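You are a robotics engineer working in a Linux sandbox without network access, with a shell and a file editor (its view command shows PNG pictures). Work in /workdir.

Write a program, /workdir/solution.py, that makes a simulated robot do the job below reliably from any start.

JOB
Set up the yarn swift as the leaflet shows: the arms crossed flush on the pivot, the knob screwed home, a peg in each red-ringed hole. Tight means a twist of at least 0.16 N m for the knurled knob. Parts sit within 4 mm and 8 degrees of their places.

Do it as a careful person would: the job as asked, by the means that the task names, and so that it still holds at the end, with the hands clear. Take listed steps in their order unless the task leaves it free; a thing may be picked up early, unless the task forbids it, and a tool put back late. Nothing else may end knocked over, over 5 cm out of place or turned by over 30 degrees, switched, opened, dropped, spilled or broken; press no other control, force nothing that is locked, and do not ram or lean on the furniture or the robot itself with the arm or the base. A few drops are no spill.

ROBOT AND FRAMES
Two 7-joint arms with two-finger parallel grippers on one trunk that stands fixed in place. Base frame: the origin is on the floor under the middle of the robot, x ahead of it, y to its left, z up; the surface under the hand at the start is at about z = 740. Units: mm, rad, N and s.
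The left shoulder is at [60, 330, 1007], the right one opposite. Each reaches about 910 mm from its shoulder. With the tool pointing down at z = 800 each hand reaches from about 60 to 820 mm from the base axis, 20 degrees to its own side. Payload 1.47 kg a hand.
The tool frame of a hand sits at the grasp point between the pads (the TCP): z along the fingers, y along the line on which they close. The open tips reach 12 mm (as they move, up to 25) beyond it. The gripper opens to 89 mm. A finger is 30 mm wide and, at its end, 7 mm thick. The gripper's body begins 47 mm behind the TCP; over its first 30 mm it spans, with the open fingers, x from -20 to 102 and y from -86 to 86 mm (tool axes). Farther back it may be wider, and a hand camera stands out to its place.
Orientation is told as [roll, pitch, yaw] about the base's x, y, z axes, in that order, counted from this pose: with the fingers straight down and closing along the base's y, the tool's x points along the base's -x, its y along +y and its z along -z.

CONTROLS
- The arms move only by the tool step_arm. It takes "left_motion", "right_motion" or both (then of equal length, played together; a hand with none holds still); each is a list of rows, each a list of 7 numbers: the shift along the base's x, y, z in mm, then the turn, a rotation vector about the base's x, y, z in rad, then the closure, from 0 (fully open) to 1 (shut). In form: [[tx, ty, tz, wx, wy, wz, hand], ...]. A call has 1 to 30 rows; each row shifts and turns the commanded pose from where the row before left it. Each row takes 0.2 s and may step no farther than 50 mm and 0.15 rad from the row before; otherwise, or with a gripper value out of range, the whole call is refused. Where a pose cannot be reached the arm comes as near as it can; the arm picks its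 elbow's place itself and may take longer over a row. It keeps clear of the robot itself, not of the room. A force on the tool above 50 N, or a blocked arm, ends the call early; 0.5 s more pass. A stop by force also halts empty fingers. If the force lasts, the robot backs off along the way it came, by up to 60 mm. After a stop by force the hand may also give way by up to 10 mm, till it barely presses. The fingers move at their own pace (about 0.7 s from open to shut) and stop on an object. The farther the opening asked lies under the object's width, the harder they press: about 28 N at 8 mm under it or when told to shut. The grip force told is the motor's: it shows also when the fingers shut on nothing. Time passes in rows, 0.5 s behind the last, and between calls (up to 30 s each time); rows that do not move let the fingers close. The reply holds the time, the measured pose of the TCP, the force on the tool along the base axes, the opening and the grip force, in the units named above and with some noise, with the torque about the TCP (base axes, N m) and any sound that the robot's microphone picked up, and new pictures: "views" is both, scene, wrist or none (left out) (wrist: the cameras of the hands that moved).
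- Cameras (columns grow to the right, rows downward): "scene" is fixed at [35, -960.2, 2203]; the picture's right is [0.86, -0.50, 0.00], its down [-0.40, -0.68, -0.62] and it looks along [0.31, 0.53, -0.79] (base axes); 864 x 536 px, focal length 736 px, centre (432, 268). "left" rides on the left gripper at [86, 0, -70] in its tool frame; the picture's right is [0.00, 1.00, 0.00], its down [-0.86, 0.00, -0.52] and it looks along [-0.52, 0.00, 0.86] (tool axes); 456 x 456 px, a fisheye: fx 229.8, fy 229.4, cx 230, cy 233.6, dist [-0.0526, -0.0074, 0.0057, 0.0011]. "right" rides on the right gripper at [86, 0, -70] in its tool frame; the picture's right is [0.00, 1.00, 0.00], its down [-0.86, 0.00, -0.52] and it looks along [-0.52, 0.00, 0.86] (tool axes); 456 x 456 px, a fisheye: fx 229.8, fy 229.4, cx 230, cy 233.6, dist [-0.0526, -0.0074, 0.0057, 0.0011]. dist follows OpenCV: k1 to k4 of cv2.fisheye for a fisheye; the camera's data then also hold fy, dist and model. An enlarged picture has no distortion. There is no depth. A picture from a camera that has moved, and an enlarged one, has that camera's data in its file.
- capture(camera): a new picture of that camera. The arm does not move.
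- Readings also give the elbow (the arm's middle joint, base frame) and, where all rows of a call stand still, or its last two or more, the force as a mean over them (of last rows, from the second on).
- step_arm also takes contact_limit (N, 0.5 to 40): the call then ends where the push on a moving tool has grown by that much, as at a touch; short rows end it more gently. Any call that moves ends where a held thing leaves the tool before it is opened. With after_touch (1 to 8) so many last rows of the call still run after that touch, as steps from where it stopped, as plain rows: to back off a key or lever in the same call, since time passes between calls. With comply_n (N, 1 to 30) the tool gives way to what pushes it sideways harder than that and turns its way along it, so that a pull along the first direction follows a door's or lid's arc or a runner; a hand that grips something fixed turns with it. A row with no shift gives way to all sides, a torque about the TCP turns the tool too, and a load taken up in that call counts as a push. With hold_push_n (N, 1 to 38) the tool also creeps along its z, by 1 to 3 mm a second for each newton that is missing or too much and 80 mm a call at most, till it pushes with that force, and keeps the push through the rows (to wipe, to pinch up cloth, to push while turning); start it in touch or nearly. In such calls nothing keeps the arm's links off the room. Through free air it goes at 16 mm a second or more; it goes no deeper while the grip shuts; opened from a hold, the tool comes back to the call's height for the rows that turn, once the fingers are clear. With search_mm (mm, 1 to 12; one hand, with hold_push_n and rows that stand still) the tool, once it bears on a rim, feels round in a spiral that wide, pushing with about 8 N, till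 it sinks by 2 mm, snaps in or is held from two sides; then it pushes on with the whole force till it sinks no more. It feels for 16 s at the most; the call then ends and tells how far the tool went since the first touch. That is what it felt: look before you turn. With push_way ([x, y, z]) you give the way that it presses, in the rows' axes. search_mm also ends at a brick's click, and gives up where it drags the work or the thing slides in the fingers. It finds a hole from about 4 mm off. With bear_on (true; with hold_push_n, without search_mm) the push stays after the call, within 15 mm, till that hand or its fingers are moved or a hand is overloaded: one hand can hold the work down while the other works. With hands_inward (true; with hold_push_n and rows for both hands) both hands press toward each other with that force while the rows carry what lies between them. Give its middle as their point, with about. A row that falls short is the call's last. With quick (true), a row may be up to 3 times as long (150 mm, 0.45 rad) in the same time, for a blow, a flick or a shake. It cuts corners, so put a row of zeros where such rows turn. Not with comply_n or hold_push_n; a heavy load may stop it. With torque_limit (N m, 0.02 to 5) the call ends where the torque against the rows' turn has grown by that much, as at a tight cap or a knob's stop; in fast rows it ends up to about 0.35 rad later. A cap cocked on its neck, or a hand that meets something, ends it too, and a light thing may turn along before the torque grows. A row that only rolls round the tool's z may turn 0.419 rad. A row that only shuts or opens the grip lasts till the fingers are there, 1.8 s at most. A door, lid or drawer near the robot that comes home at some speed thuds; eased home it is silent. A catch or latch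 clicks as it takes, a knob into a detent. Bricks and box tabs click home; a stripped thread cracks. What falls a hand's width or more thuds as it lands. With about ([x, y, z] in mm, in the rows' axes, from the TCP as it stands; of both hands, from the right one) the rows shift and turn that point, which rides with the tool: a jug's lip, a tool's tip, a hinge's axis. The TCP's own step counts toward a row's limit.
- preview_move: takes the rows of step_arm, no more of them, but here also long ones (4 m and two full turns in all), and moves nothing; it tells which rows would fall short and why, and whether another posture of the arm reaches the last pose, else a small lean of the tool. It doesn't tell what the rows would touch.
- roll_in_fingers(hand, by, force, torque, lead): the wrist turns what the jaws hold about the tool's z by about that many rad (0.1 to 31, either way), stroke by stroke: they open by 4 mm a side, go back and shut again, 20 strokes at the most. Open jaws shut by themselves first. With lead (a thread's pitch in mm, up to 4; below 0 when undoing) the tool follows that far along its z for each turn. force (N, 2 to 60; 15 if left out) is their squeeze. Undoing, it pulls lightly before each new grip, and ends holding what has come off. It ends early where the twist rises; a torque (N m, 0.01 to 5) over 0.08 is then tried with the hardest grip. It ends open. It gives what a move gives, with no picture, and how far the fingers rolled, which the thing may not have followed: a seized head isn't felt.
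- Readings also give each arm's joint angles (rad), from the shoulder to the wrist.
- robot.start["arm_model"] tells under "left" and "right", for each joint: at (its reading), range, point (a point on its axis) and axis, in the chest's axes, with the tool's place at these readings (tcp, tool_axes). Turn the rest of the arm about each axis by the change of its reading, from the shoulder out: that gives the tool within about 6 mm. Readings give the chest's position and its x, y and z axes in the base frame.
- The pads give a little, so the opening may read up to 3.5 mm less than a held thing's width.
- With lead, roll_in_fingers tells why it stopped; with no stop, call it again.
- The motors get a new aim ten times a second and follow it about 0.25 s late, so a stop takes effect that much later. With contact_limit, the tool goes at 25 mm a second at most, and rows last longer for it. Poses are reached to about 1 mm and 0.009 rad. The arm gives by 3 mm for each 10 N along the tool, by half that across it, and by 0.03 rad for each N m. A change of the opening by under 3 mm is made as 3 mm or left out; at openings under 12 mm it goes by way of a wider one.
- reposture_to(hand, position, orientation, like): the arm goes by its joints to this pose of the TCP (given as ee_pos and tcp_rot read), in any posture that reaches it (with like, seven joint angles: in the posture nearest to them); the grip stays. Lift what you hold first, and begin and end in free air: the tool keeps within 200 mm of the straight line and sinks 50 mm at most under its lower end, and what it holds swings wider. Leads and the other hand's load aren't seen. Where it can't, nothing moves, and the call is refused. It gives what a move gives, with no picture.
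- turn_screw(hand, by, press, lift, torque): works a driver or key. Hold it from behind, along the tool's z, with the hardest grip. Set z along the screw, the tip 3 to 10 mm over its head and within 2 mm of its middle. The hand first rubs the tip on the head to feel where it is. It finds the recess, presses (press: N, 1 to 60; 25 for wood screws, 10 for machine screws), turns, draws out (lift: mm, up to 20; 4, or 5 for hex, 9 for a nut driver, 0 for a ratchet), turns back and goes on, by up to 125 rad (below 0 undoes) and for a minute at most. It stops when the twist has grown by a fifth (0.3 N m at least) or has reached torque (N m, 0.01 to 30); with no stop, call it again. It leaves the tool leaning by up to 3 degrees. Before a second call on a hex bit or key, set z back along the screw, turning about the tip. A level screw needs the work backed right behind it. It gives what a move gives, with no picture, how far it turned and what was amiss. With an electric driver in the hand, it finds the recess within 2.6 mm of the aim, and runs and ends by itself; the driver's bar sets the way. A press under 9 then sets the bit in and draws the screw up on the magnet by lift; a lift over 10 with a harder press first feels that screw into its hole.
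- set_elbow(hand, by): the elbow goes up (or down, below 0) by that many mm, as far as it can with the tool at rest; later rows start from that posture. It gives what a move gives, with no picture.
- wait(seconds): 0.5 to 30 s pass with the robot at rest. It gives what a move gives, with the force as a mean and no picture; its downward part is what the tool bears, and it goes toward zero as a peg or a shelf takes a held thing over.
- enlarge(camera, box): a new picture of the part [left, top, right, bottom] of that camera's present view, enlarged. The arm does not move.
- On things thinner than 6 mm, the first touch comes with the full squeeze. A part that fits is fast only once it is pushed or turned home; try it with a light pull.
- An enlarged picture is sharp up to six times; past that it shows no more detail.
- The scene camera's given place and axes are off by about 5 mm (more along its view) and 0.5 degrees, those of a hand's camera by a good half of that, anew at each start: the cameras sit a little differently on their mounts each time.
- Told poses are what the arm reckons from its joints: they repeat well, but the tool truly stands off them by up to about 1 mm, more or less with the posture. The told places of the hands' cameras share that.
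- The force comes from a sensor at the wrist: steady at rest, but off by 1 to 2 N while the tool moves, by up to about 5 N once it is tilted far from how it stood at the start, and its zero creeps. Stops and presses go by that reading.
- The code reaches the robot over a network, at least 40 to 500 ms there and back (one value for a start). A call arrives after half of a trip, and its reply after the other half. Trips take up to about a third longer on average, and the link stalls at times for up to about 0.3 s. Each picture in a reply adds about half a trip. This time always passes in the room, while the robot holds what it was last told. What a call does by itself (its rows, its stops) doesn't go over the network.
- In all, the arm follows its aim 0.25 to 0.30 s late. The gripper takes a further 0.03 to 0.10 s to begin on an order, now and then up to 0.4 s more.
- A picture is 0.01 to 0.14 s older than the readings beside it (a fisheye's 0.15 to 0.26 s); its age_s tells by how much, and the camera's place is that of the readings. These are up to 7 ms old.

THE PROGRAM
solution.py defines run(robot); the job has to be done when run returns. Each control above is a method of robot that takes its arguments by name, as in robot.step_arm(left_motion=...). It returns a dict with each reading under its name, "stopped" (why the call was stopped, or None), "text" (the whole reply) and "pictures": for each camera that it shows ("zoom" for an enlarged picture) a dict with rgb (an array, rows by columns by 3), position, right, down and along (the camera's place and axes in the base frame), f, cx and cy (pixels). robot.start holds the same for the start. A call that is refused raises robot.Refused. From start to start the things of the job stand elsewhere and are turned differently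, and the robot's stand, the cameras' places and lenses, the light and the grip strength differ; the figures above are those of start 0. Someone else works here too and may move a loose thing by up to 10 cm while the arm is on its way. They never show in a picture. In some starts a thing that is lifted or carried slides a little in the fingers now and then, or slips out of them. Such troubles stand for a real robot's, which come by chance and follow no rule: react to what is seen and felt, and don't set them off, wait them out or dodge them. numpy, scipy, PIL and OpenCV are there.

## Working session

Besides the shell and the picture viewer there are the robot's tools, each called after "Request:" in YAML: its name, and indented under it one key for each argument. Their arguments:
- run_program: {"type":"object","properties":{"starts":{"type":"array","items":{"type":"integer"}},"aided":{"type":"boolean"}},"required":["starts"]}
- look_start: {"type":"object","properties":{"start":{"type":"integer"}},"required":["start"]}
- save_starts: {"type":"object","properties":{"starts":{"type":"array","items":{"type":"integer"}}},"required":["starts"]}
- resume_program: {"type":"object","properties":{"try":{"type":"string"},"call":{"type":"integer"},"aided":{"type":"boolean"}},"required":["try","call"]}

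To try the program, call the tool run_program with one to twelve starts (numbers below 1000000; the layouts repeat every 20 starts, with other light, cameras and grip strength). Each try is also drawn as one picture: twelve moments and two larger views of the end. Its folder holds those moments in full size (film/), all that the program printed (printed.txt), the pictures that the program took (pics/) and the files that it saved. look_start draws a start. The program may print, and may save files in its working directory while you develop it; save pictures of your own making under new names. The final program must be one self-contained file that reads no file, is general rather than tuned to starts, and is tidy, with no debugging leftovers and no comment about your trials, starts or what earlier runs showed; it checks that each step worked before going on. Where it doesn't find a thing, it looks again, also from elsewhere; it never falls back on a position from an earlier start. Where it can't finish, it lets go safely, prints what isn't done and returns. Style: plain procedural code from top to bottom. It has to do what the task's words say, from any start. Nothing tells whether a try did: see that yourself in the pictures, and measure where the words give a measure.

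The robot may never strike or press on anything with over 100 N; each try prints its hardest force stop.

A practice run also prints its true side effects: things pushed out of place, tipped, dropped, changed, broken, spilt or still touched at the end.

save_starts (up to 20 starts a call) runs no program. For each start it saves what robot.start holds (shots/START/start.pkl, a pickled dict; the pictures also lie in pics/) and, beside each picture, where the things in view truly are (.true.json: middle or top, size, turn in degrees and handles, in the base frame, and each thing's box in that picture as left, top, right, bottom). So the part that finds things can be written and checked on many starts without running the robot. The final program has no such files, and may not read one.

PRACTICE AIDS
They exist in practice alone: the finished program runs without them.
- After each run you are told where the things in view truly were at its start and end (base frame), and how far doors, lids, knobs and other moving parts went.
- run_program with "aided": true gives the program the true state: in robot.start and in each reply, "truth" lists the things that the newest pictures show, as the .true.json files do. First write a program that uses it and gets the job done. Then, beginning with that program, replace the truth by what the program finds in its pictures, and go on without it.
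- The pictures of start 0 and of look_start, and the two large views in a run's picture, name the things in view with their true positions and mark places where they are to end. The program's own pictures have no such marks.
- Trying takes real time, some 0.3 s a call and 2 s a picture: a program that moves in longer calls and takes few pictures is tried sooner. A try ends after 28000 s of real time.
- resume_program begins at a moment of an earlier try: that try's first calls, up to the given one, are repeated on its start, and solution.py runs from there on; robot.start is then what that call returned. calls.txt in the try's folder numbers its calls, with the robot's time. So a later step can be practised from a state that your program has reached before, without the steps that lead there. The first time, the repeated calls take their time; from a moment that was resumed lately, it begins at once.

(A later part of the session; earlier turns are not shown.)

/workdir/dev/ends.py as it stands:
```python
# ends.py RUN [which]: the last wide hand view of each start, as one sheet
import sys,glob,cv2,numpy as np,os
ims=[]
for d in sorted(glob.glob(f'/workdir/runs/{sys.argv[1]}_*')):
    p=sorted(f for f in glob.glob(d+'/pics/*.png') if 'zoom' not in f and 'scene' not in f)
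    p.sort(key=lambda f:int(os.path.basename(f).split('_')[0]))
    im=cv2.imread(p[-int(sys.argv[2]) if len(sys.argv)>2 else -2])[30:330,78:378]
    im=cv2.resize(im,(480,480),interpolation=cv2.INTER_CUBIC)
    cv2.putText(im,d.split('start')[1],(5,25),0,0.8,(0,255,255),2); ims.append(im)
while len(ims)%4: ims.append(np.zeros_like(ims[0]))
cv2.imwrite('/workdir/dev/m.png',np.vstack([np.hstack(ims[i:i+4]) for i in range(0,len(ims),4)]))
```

View /workdir/dev/m.png

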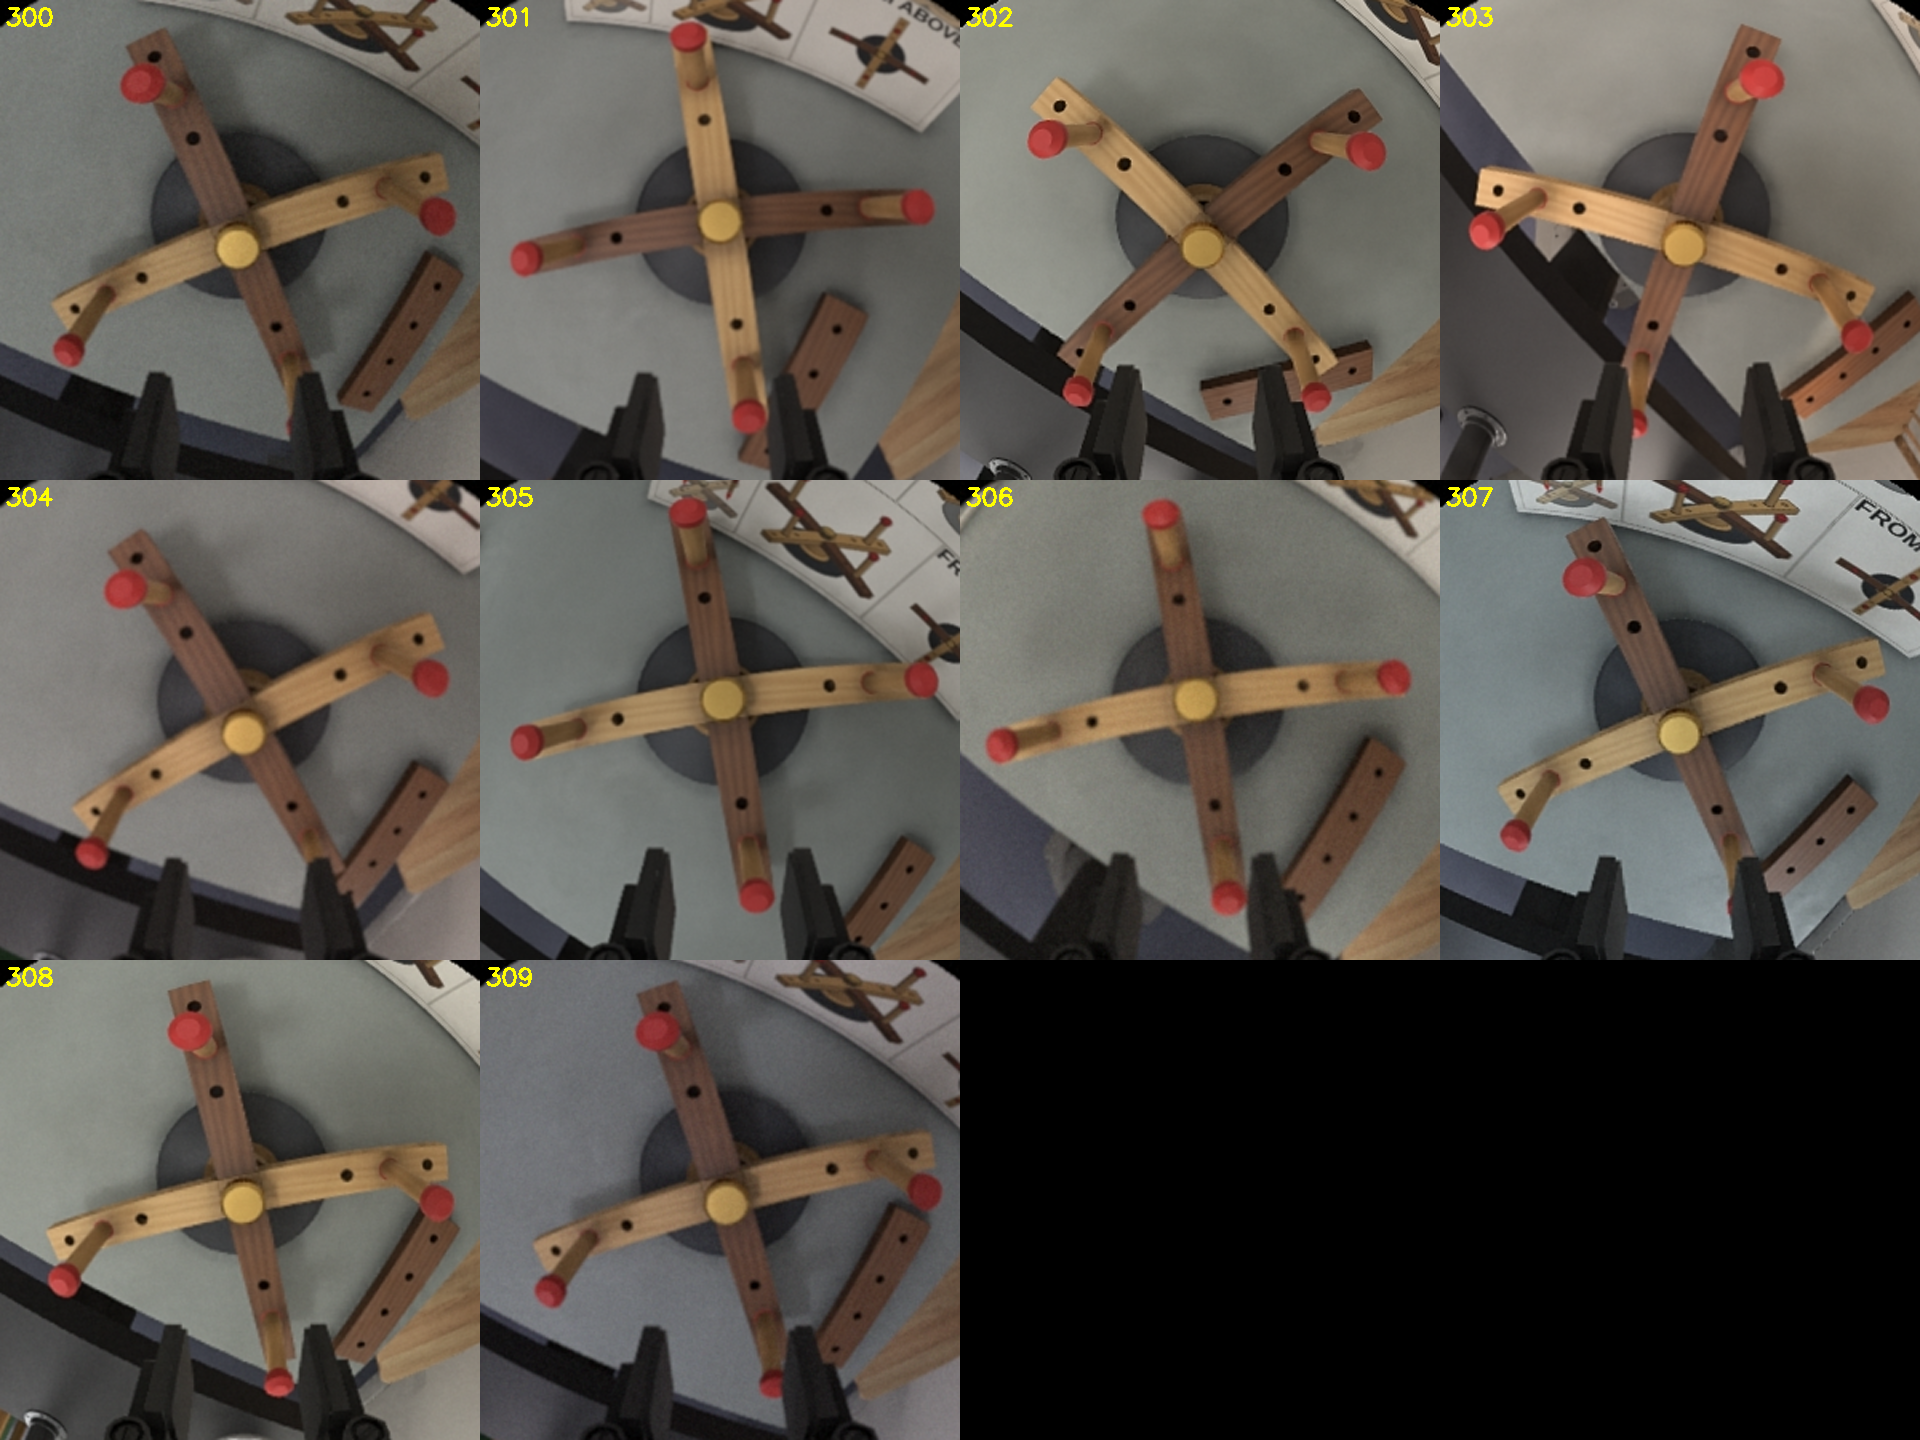

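Request:
run_program:
  starts: [310,311,312,313,314,315,316,317,318,319]

```text
start 310: the program ran to its end; ended at 495 s after 259 calls; force stops 0; side effects: none; picture: runs/049_start310/film.png
truly, at the start (base frame, mm): swift base middle [595.0, 38.0, 781.0], turned -128.0 degrees; dark swift arm middle [592.0, 251.0, 749.0], turned -3.0 degrees; pale swift arm middle [567.0, 337.0, 749.0], turned -171.0 degrees; yarn peg middle [515.0, -154.0, 800.0], turned -91.0 degrees; yarn peg middle [567.0, -154.0, 800.0], turned -91.0 degrees; yarn peg middle [619.0, -155.0, 800.0], turned -91.0 degrees; yarn peg middle [671.0, -155.0, 800.0], turned -91.0 degrees; knurled knob middle [750.0, -189.0, 751.0], turned -126.0 degrees; knob nut middle [458.0, 438.0, 752.0], turned -90.0 degrees
truly, at the end (base frame, mm): swift base middle [595.0, 38.0, 781.0], turned -128.0 degrees; dark swift arm middle [596.0, 38.0, 799.0], turned 45.0 degrees; pale swift arm middle [596.0, 38.0, 799.0], turned 135.0 degrees; yarn peg middle [682.0, 125.0, 848.0], turned -134.0 degrees; yarn peg middle [510.0, -49.0, 848.0], turned -150.0 degrees; yarn peg middle [510.0, 124.0, 848.0], turned -46.0 degrees; yarn peg middle [683.0, -47.0, 848.0], turned -60.0 degrees; knurled knob middle [595.0, 38.0, 820.0], turned -102.0 degrees; basket handle middle [463.0, 660.0, 757.0], turned -90.0 degrees; knob nut middle [458.0, 500.0, 752.0], turned -90.0 degrees; felt carrot middle [463.0, 819.0, 798.0], turned -90.0 degrees; knob nut middle [458.0, 438.0, 752.0], turned -90.0 degrees; felt carrot middle [463.0, 875.0, 798.0], turned -90.0 degrees
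The yarn swift is set up.

start 311: the program ran to its end; ended at 518 s after 249 calls; force stops 0; side effects: none; picture: runs/049_start311/film.png
truly, at the start (base frame, mm): swift base middle [578.0, 55.0, 781.0], turned 64.0 degrees; dark swift arm middle [514.0, 208.0, 749.0], turned -4.0 degrees; pale swift arm middle [670.0, 379.0, 749.0], turned 162.0 degrees; yarn peg middle [483.0, -97.0, 800.0], turned -90.0 degrees; yarn peg middle [535.0, -97.0, 800.0], turned -90.0 degrees; yarn peg middle [587.0, -97.0, 800.0], turned -90.0 degrees; yarn peg middle [639.0, -97.0, 800.0], turned -90.0 degrees; knurled knob middle [656.0, -171.0, 751.0], turned -16.0 degrees; peg holder middle [561.0, -97.0, 750.0], turned -90.0 degrees; knob nut middle [408.0, 488.0, 752.0], turned -90.0 degrees; knob nut middle [408.0, 550.0, 752.0], turned -90.0 degrees; basket hoop middle [568.0, 530.0, 747.0], turned 0.0 degrees
truly, at the end (base frame, mm): swift base middle [578.0, 55.0, 781.0], turned 64.0 degrees; dark swift arm middle [578.0, 55.0, 799.0], turned 37.0 degrees; pale swift arm middle [578.0, 55.0, 799.0], turned 126.0 degrees; yarn peg middle [675.0, 129.0, 848.0], turned -143.0 degrees; yarn peg middle [481.0, -19.0, 848.0], turned -112.0 degrees; yarn peg middle [506.0, 154.0, 848.0], turned -72.0 degrees; yarn peg middle [650.0, -42.0, 848.0], turned -110.0 degrees; knurled knob middle [578.0, 55.0, 820.0], turned -30.0 degrees; knob nut middle [408.0, 550.0, 752.0], turned -90.0 degrees; basket handle middle [413.0, 710.0, 757.0], turned -90.0 degrees; knob nut middle [408.0, 488.0, 752.0], turned -90.0 degrees; felt carrot middle [413.0, 869.0, 798.0], turned -90.0 degrees; felt carrot middle [413.0, 925.0, 798.0], turned -90.0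 degrees
The yarn swift is set up.

start 312: the program ran to its end; ended at 497 s after 252 calls; force stops 0; side effects: none; picture: runs/049_start312/film.png
truly, at the start (base frame, mm): swift base middle [548.0, 367.0, 781.0], turned -159.0 degrees; dark swift arm middle [301.0, 635.0, 749.0], turned -144.0 degrees; pale swift arm middle [447.0, 550.0, 749.0], turned 39.0 degrees; yarn peg middle [614.0, 215.0, 800.0], turned -48.0 degrees; yarn peg middle [653.0, 250.0, 800.0], turned -48.0 degrees; yarn peg middle [691.0, 285.0, 800.0], turned -48.0 degrees; yarn peg middle [730.0, 319.0, 800.0], turned -48.0 degrees; knurled knob middle [630.0, 504.0, 751.0], turned 40.0 degrees; leaflet middle [758.0, 676.0, 873.0], turned -42.0 degrees; peg holder middle [672.0, 267.0, 750.0], turned -48.0 degrees
truly, at the end (base frame, mm): swift base middle [548.0, 367.0, 781.0], turned -159.0 degrees; dark swift arm middle [548.0, 367.0, 799.0], turned -180.0 degrees; pale swift arm middle [548.0, 367.0, 799.0], turned 90.0 degrees; yarn peg middle [426.0, 366.0, 848.0], turned 12.0 degrees; yarn peg middle [549.0, 489.0, 848.0], turned -93.0 degrees; yarn peg middle [548.0, 245.0, 848.0], turned -93.0 degrees; yarn peg middle [670.0, 367.0, 848.0], turned 42.0 degrees; knurled knob middle [548.0, 367.0, 820.0], turned 48.0 degrees; knob nut middle [120.0, 669.0, 752.0], turned -45.0 degrees; knob nut middle [76.0, 713.0, 752.0], turned -45.0 degrees; basket hoop middle [203.0, 812.0, 747.0], turned 45.0 degrees
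The yarn swift is set up.

start 313: the program ran to its end; ended at 532 s after 269 calls; force stops 0; side effects: none; picture: runs/049_start313/film.png
truly, at the start (base frame, mm): swift base middle [546.0, 6.0, 781.0], turned 177.0 degrees; dark swift arm middle [553.0, 141.0, 749.0], turned -1.0 degrees; pale swift arm middle [617.0, 266.0, 749.0], turned -4.0 degrees; yarn peg middle [391.0, -311.0, 800.0], turned -92.0 degrees; yarn peg middle [443.0, -312.0, 800.0], turned -92.0 degrees; yarn peg middle [495.0, -314.0, 800.0], turned -92.0 degrees; yarn peg middle [547.0, -315.0, 800.0], turned -92.0 degrees; knurled knob middle [418.0, -200.0, 751.0], turned -41.0 degrees; peg holder middle [469.0, -313.0, 750.0], turned -92.0 degrees; knob nut middle [408.0, 388.0, 752.0], turned -90.0 degrees; leaflet middle [851.0, 4.0, 873.0], turned -89.0 degrees; basket hoop middle [568.0, 430.0, 747.0], turned 0.0 degrees; knob nut middle [408.0, 450.0, 752.0], turned -90.0 degrees
truly, at the end (base frame, mm): swift base middle [546.0, 6.0, 781.0], turned 177.0 degrees; dark swift arm middle [546.0, 6.0, 799.0], turned 30.0 degrees; pale swift arm middle [546.0, 6.0, 799.0], turned -60.0 degrees; yarn peg middle [607.0, -100.0, 848.0], turned -62.0 degrees; yarn peg middle [440.0, -54.0, 848.0], turned 29.0 degrees; yarn peg middle [652.0, 66.0, 848.0], turned 163.0 degrees; yarn peg middle [486.0, 112.0, 848.0], turned -62.0 degrees; knurled knob middle [546.0, 6.0, 820.0], turned -32.0 degrees; basket handle middle [413.0, 610.0, 757.0], turned -90.0 degrees; knob nut middle [408.0, 450.0, 752.0], turned -90.0 degrees; carrot holder middle [413.0, 825.0, 750.0], turned -90.0 degrees; knob nut middle [408.0, 388.0, 752.0], turned -90.0 degrees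; yellow picket middle [512.0, 824.0, 791.0], turned -90.0 degrees; basket base middle [563.0, 635.0, 816.0], turned -90.0 degrees
The yarn swift is set up.

start 314: the program ran to its end; ended at 757 s after 425 calls; force stops 0; side effects: none; picture: runs/049_start314/film.png
truly, at the start (base frame, mm): swift base middle [641.0, -174.0, 781.0], turned 118.0 degrees; dark swift arm middle [583.0, 0.0, 749.0], turned -9.0 degrees; pale swift arm middle [557.0, 148.0, 749.0], turned -1.0 degrees; yarn peg middle [563.0, -397.0, 800.0], turned -74.0 degrees; yarn peg middle [613.0, -383.0, 800.0], turned -74.0 degrees; yarn peg middle [663.0, -369.0, 800.0], turned -74.0 degrees; yarn peg middle [713.0, -354.0, 800.0], turned -74.0 degrees; knurled knob middle [780.0, -394.0, 751.0], turned 0.0 degrees; peg holder middle [638.0, -376.0, 750.0], turned -74.0 degrees; knob nut middle [458.0, 288.0, 752.0], turned -90.0 degrees; knob nut middle [458.0, 350.0, 752.0], turned -90.0 degrees; basket hoop middle [618.0, 330.0, 747.0], turned 0.0 degrees
truly, at the end (base frame, mm): swift base middle [641.0, -174.0, 781.0], turned 118.0 degrees; dark swift arm middle [642.0, -173.0, 799.0], turned 35.0 degrees; pale swift arm middle [642.0, -173.0, 799.0], turned 126.0 degrees; yarn peg middle [742.0, -103.0, 848.0], turned -129.0 degrees; yarn peg middle [569.0, -75.0, 848.0], turned -44.0 degrees; yarn peg middle [542.0, -243.0, 848.0], turned -144.0 degrees; yarn peg middle [714.0, -271.0, 848.0], turned -40.0 degrees; knurled knob middle [641.0, -174.0, 820.0], turned 54.0 degrees; felt carrot middle [463.0, 669.0, 798.0], turned -90.0 degrees; felt carrot middle [463.0, 725.0, 798.0], turned -90.0 degrees; basket handle middle [463.0, 510.0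, 757.0], turned -90.0 degrees; carrot holder middle [463.0, 725.0, 750.0], turned -90.0 degrees; yellow picket middle [562.0, 724.0, 791.0], turned -90.0 degrees
Trouble: the dark arm slipped out of the fingers.
Trouble: the pale arm slipped out of the fingers.
Trouble: the knob slipped out of the fingers.
The yarn swift is set up.

start 315: the program ran to its end; ended at 496 s after 264 calls; force stops 0; side effects: none; picture: runs/049_start315/film.png
truly, at the start (base frame, mm): swift base middle [555.0, -22.0, 781.0], turned -169.0 degrees; dark swift arm middle [614.0, 136.0, 749.0], turned -4.0 degrees; pale swift arm middle [787.0, 261.0, 749.0], turned -14.0 degrees; yarn peg middle [513.0, -313.0, 800.0], turned -82.0 degrees; yarn peg middle [564.0, -306.0, 800.0], turned -82.0 degrees; yarn peg middle [616.0, -298.0, 800.0], turned -82.0 degrees; yarn peg middle [667.0, -291.0, 800.0], turned -82.0 degrees; knurled knob middle [729.0, -134.0, 751.0], turned -63.0 degrees; peg holder middle [590.0, -302.0, 750.0], turned -82.0 degrees; knob nut middle [508.0, 388.0, 752.0], turned -90.0 degrees; knob nut middle [508.0, 450.0, 752.0], turned -90.0 degrees
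truly, at the end (base frame, mm): swift base middle [555.0, -22.0, 781.0], turned -169.0 degrees; dark swift arm middle [554.0, -22.0, 799.0], turned -75.0 degrees; pale swift arm middle [555.0, -22.0, 799.0], turned 15.0 degrees; yarn peg middle [587.0, -139.0, 848.0], turned -67.0 degrees; yarn peg middle [437.0, -54.0, 848.0], turned 23.0 degrees; yarn peg middle [522.0, 96.0, 848.0], turned -67.0 degrees; yarn peg middle [672.0, 10.0, 848.0], turned -51.0 degrees; knurled knob middle [555.0, -22.0, 820.0], turned -40.0 degrees; felt carrot middle [513.0, 769.0, 798.0], turned -90.0 degrees; basket handle middle [513.0, 610.0, 757.0], turned -90.0 degrees; felt carrot middle [513.0, 825.0, 798.0], turned -90.0 degrees; knob nut middle [508.0, 450.0, 752.0], turned -90.0 degrees
The yarn swift is set up.

start 316: the program ran to its end; ended at 490 s after 252 calls; force stops 0; side effects: none; picture: runs/049_start316/film.png
truly, at the start (base frame, mm): swift base middle [605.0, -118.0, 781.0], turned -89.0 degrees; dark swift arm middle [558.0, 159.0, 749.0], turned 1.0 degrees; pale swift arm middle [625.0, 267.0, 749.0], turned -176.0 degrees; yarn peg middle [428.0, -261.0, 800.0], turned -106.0 degrees; yarn peg middle [478.0, -275.0, 800.0], turned -106.0 degrees; yarn peg middle [528.0, -289.0, 800.0], turned -106.0 degrees; yarn peg middle [578.0, -303.0, 800.0], turned -106.0 degrees; knurled knob middle [705.0, -271.0, 751.0], turned 21.0 degrees; peg holder middle [503.0, -282.0, 750.0], turned -106.0 degrees; knob nut middle [458.0, 388.0, 752.0], turned -90.0 degrees; leaflet middle [849.0, -130.0, 873.0], turned -93.0 degrees; knob nut middle [458.0, 450.0, 752.0], turned -90.0 degrees
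truly, at the end (base frame, mm): swift base middle [605.0, -118.0, 781.0], turned -89.0 degrees; dark swift arm middle [605.0, -118.0, 799.0], turned 45.0 degrees; pale swift arm middle [604.0, -118.0, 799.0], turned 135.0 degrees; yarn peg middle [519.0, -204.0, 848.0], turned -166.0 degrees; yarn peg middle [690.0, -204.0, 848.0], turned -61.0 degrees; yarn peg middle [518.0, -31.0, 848.0], turned -46.0 degrees; yarn peg middle [690.0, -31.0, 848.0], turned -77.0 degrees; knurled knob middle [605.0, -118.0, 820.0], turned -44.0 degrees; felt carrot middle [463.0, 769.0, 798.0], turned -90.0 degrees; basket handle middle [463.0, 610.0, 757.0], turned -90.0 degrees; felt carrot middle [463.0, 825.0, 798.0], turned -90.0 degrees; knob nut middle [458.0, 450.0, 752.0], turned -90.0 degrees; carrot holder middle [463.0, 825.0, 750.0], turned -90.0 degrees; knob nut middle [458.0, 388.0, 752.0], turned -90.0 degrees
The yarn swift is set up.

start 317: the program ran to its end; ended at 597 s after 314 calls; force stops 0; side effects: none; picture: runs/049_start317/film.png
truly, at the start (base frame, mm): swift base middle [461.0, -203.0, 781.0], turned -89.0 degrees; dark swift arm middle [474.0, 60.0, 749.0], turned -1.0 degrees; pale swift arm middle [485.0, 178.0, 749.0], turned 179.0 degrees; yarn peg middle [353.0, -340.0, 800.0], turned -87.0 degrees; yarn peg middle [405.0, -337.0, 800.0], turned -87.0 degrees; yarn peg middle [457.0, -335.0, 800.0], turned -87.0 degrees; yarn peg middle [509.0, -332.0, 800.0], turned -87.0 degrees; knurled knob middle [590.0, -151.0, 751.0], turned -12.0 degrees; peg holder middle [431.0, -336.0, 750.0], turned -87.0 degrees; knob nut middle [358.0, 288.0, 752.0], turned -90.0 degrees
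truly, at the end (base frame, mm): swift base middle [461.0, -203.0, 781.0], turned -89.0 degrees; dark swift arm middle [461.0, -204.0, 799.0], turned 38.0 degrees; pale swift arm middle [461.0, -203.0, 799.0], turned 128.0 degrees; yarn peg middle [365.0, -279.0, 848.0], turned -139.0 degrees; yarn peg middle [536.0, -299.0, 848.0], turned -49.0 degrees; yarn peg middle [387.0, -107.0, 848.0], turned -41.0 degrees; yarn peg middle [557.0, -129.0, 848.0], turned -140.0 degrees; knurled knob middle [461.0, -203.0, 820.0], turned -56.0 degrees; felt carrot middle [363.0, 669.0, 798.0], turned -90.0 degrees; felt carrot middle [363.0, 725.0, 798.0], turned -90.0 degrees; basket handle middle [363.0, 510.0, 757.0], turned -90.0 degrees; carrot holder middle [363.0, 725.0, 750.0], turned -90.0 degrees; yellow picket middle [462.0, 724.0, 791.0], turned -90.0 degrees; yellow picket middle [506.0, 724.0, 791.0], turned -90.0 degrees; basket base middle [513.0, 535.0, 816.0], turned -90.0 degrees; lilac picket middle [550.0, 724.0, 791.0], turned -90.0 degrees
Trouble: the dark arm slipped out of the fingers.
The yarn swift is set up.

start 318: the program ran to its end; ended at 540 s after 310 calls; force stops 0; side effects: none; picture: runs/049_start318/film.png
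truly, at the start (base frame, mm): swift base middle [721.0, -114.0, 781.0], turned 9.0 degrees; dark swift arm middle [621.0, 134.0, 749.0], turned -179.0 degrees; pale swift arm middle [650.0, 245.0, 749.0], turned -165.0 degrees; yarn peg middle [491.0, -364.0, 800.0], turned -90.0 degrees; yarn peg middle [543.0, -363.0, 800.0], turned -90.0 degrees; yarn peg middle [595.0, -363.0, 800.0], turned -90.0 degrees; yarn peg middle [647.0, -363.0, 800.0], turned -90.0 degrees; knurled knob middle [496.0, -292.0, 751.0], turned -125.0 degrees; peg holder middle [569.0, -363.0, 750.0], turned -90.0 degrees; knob nut middle [508.0, 338.0, 752.0], turned -90.0 degrees
truly, at the end (base frame, mm): swift base middle [722.0, -114.0, 781.0], turned 9.0 degrees; dark swift arm middle [721.0, -114.0, 799.0], turned -134.0 degrees; pale swift arm middle [721.0, -114.0, 799.0], turned 136.0 degrees; yarn peg middle [806.0, -27.0, 848.0], turned -133.0 degrees; yarn peg middle [636.0, -201.0, 848.0], turned -134.0 degrees; yarn peg middle [635.0, -29.0, 848.0], turned -45.0 degrees; yarn peg middle [808.0, -199.0, 848.0], turned -150.0 degrees; knurled knob middle [722.0, -114.0, 820.0], turned -40.0 degrees; felt carrot middle [513.0, 719.0, 798.0], turned -90.0 degrees; felt carrot middle [513.0, 775.0, 798.0], turned -90.0 degrees; basket handle middle [513.0, 560.0, 757.0], turned -90.0 degrees; carrot holder middle [513.0, 775.0, 750.0], turned -90.0 degrees
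The yarn swift is set up.

start 319: the program ran to its end; ended at 621 s after 318 calls; force stops 0; side effects: none; picture: runs/049_start319/film.png
truly, at the start (base frame, mm): swift base middle [714.0, -182.0, 781.0], turned 112.0 degrees; dark swift arm middle [633.0, 135.0, 749.0], turned 2.0 degrees; pale swift arm middle [650.0, 224.0, 749.0], turned -4.0 degrees; yarn peg middle [497.0, -355.0, 800.0], turned -93.0 degrees; yarn peg middle [549.0, -358.0, 800.0], turned -93.0 degrees; yarn peg middle [601.0, -360.0, 800.0], turned -93.0 degrees; yarn peg middle [653.0, -363.0, 800.0], turned -93.0 degrees; knurled knob middle [804.0, -333.0, 751.0], turned -118.0 degrees; peg holder middle [575.0, -359.0, 750.0], turned -93.0 degrees; knob nut middle [508.0, 338.0, 752.0], turned -90.0 degrees
truly, at the end (base frame, mm): swift base middle [715.0, -182.0, 781.0], turned 111.0 degrees; dark swift arm middle [715.0, -182.0, 799.0], turned 53.0 degrees; pale swift arm middle [715.0, -182.0, 799.0], turned -37.0 degrees; yarn peg middle [789.0, -85.0, 848.0], turned -160.0 degrees; yarn peg middle [618.0, -108.0, 848.0], turned -41.0 degrees; yarn peg middle [813.0, -256.0, 848.0], turned -25.0 degrees; yarn peg middle [642.0, -279.0, 848.0], turned -130.0 degrees; knurled knob middle [715.0, -182.0, 820.0], turned -176.0 degrees; felt carrot middle [513.0, 719.0, 798.0], turned -90.0 degrees; felt carrot middle [513.0, 775.0, 798.0], turned -90.0 degrees; basket handle middle [513.0, 560.0, 757.0], turned -90.0 degrees; carrot holder middle [513.0, 775.0, 750.0], turned -90.0 degrees
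The yarn swift is set up.
```

```bash
cd /workdir/dev; export OMP_NUM_THREADS=1; python ends.py 049; sed -n '1,3p;150,165p' ../runs/049_start310/calls.txt | cut -c1-260; cat ../runs/049_start310/printed.txt
```

```text
1 6.6 s step_arm
2 8.7 s step_arm
3 14.8 s step_arm
150 309.3 s step_arm
151 310.4 s step_arm
152 311.9 s step_arm
153 313.1 s step_arm
154 315.0 s step_arm
155 315.1 s enlarge
156 318.0 s step_arm
157 318.1 s capture
158 320.6 s step_arm
159 320.7 s capture
160 323.1 s step_arm
161 323.2 s capture
162 329.4 s step_arm
163 330.5 s set_elbow
164 336.0 s step_arm
165 336.1 s enlarge
The yarn swift is set up.
```

View /workdir/dev/m.png

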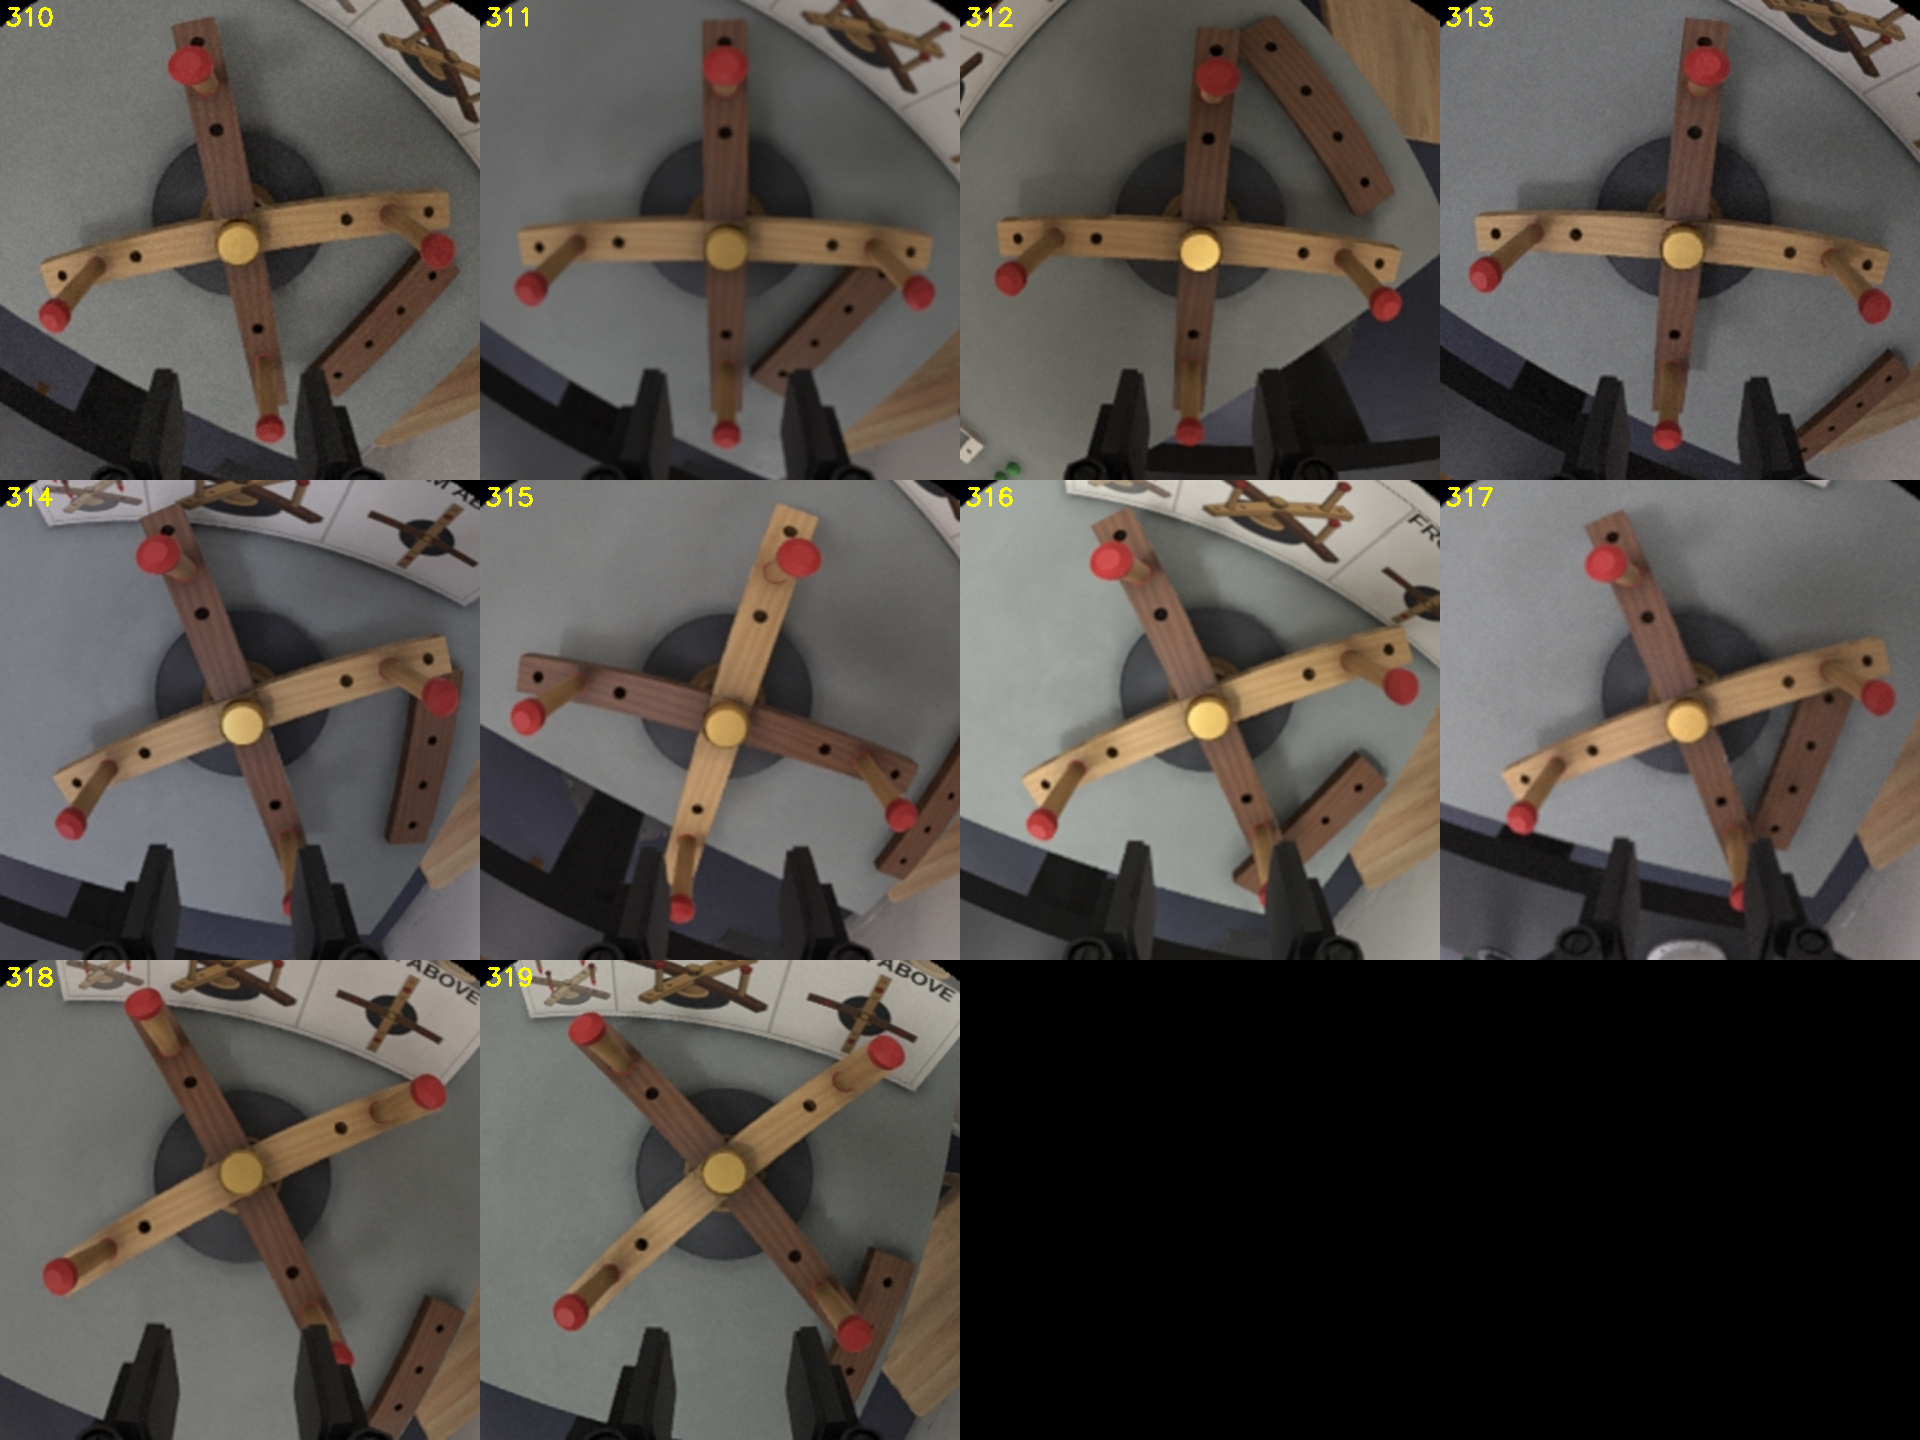

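```bash
cd /workdir; cmp solution.py runs/049_start319/solution.py && cmp solution.py runs/048_start300/solution.py && echo same file; for d in runs/04[67]_*; do grep " twist " $d/log.txt | grep -v pick | awk '{print $NF}' | python -c "
import sys; v=[float(x) for x in sys.stdin]; print(round(max(v)-v[0],2) if v else '-', end=' ')"; done; echo; diff <(sed -n '/^TIGHT/,/^ATTEMPTS/p' solution.py) <(sed -n '/^TIGHT/,/^ATTEMPTS/p' runs/047_start244/solution.py) && echo "knob code unchanged"; cat runs/04[89]_*/printed.txt | sort | uniq -c; grep -l slipped runs/04[89]_*/printed.txt | wc -l
```

```text
same file
0.25 0.24 0.24 0.22 - 0.25 0.24 0.24 0.26 0.23 0.27 0.23 0.23 0.22 0.26 0.24 
knob code unchanged
     20 The yarn swift is set up.
      1 Trouble: no loose peg was found.
      4 Trouble: the dark arm slipped out of the fingers.
      2 Trouble: the knob slipped out of the fingers.
      2 Trouble: the pale arm slipped out of the fingers.
      3 Trouble: the peg slipped out of the fingers.
      1 Trouble: the place of the dark arm is blocked or out of reach.
6
```

View /workdir/runs/048_start301/film.png

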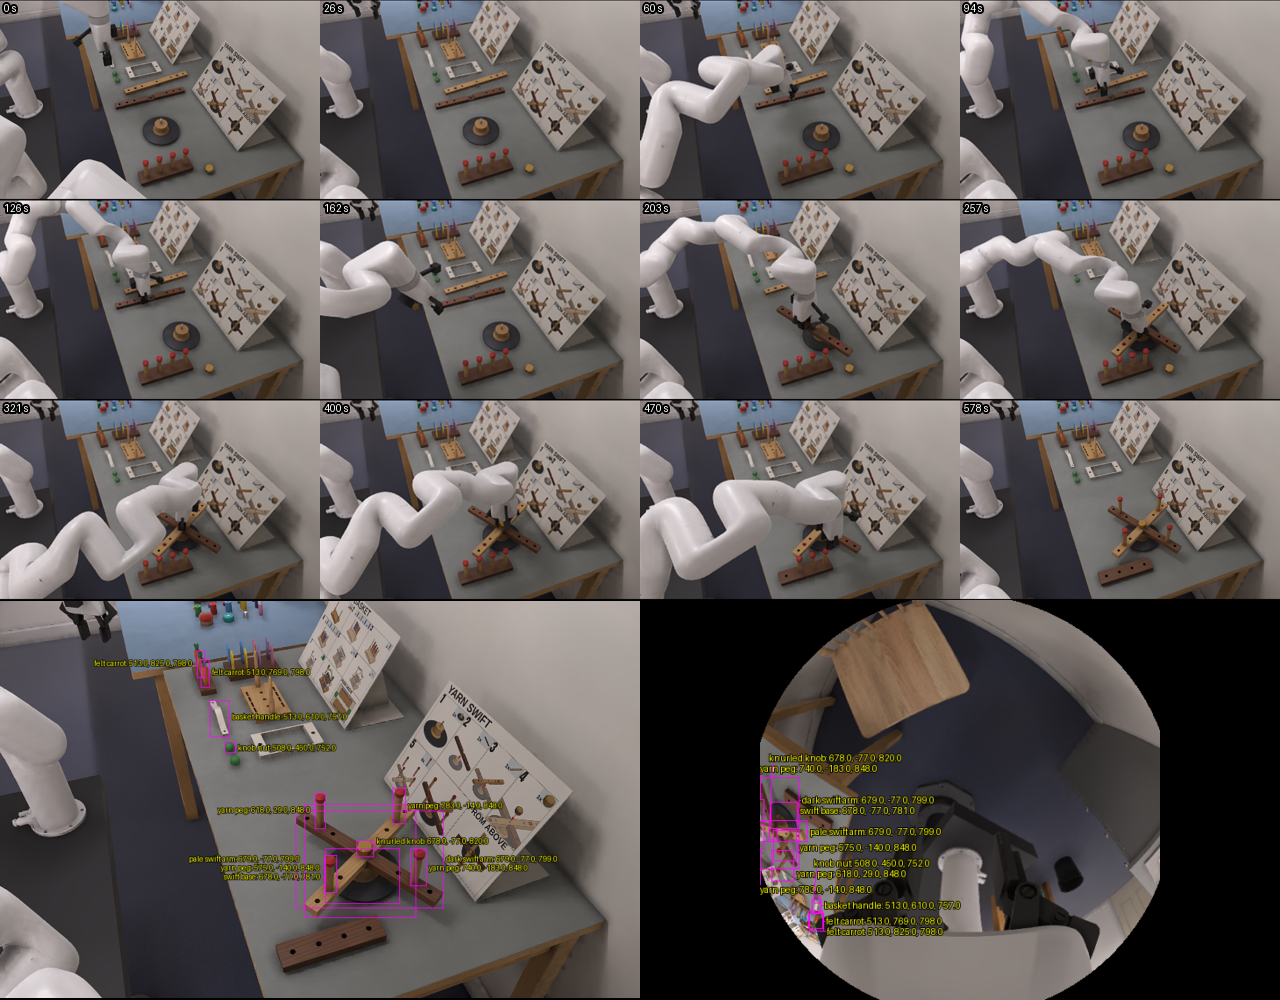

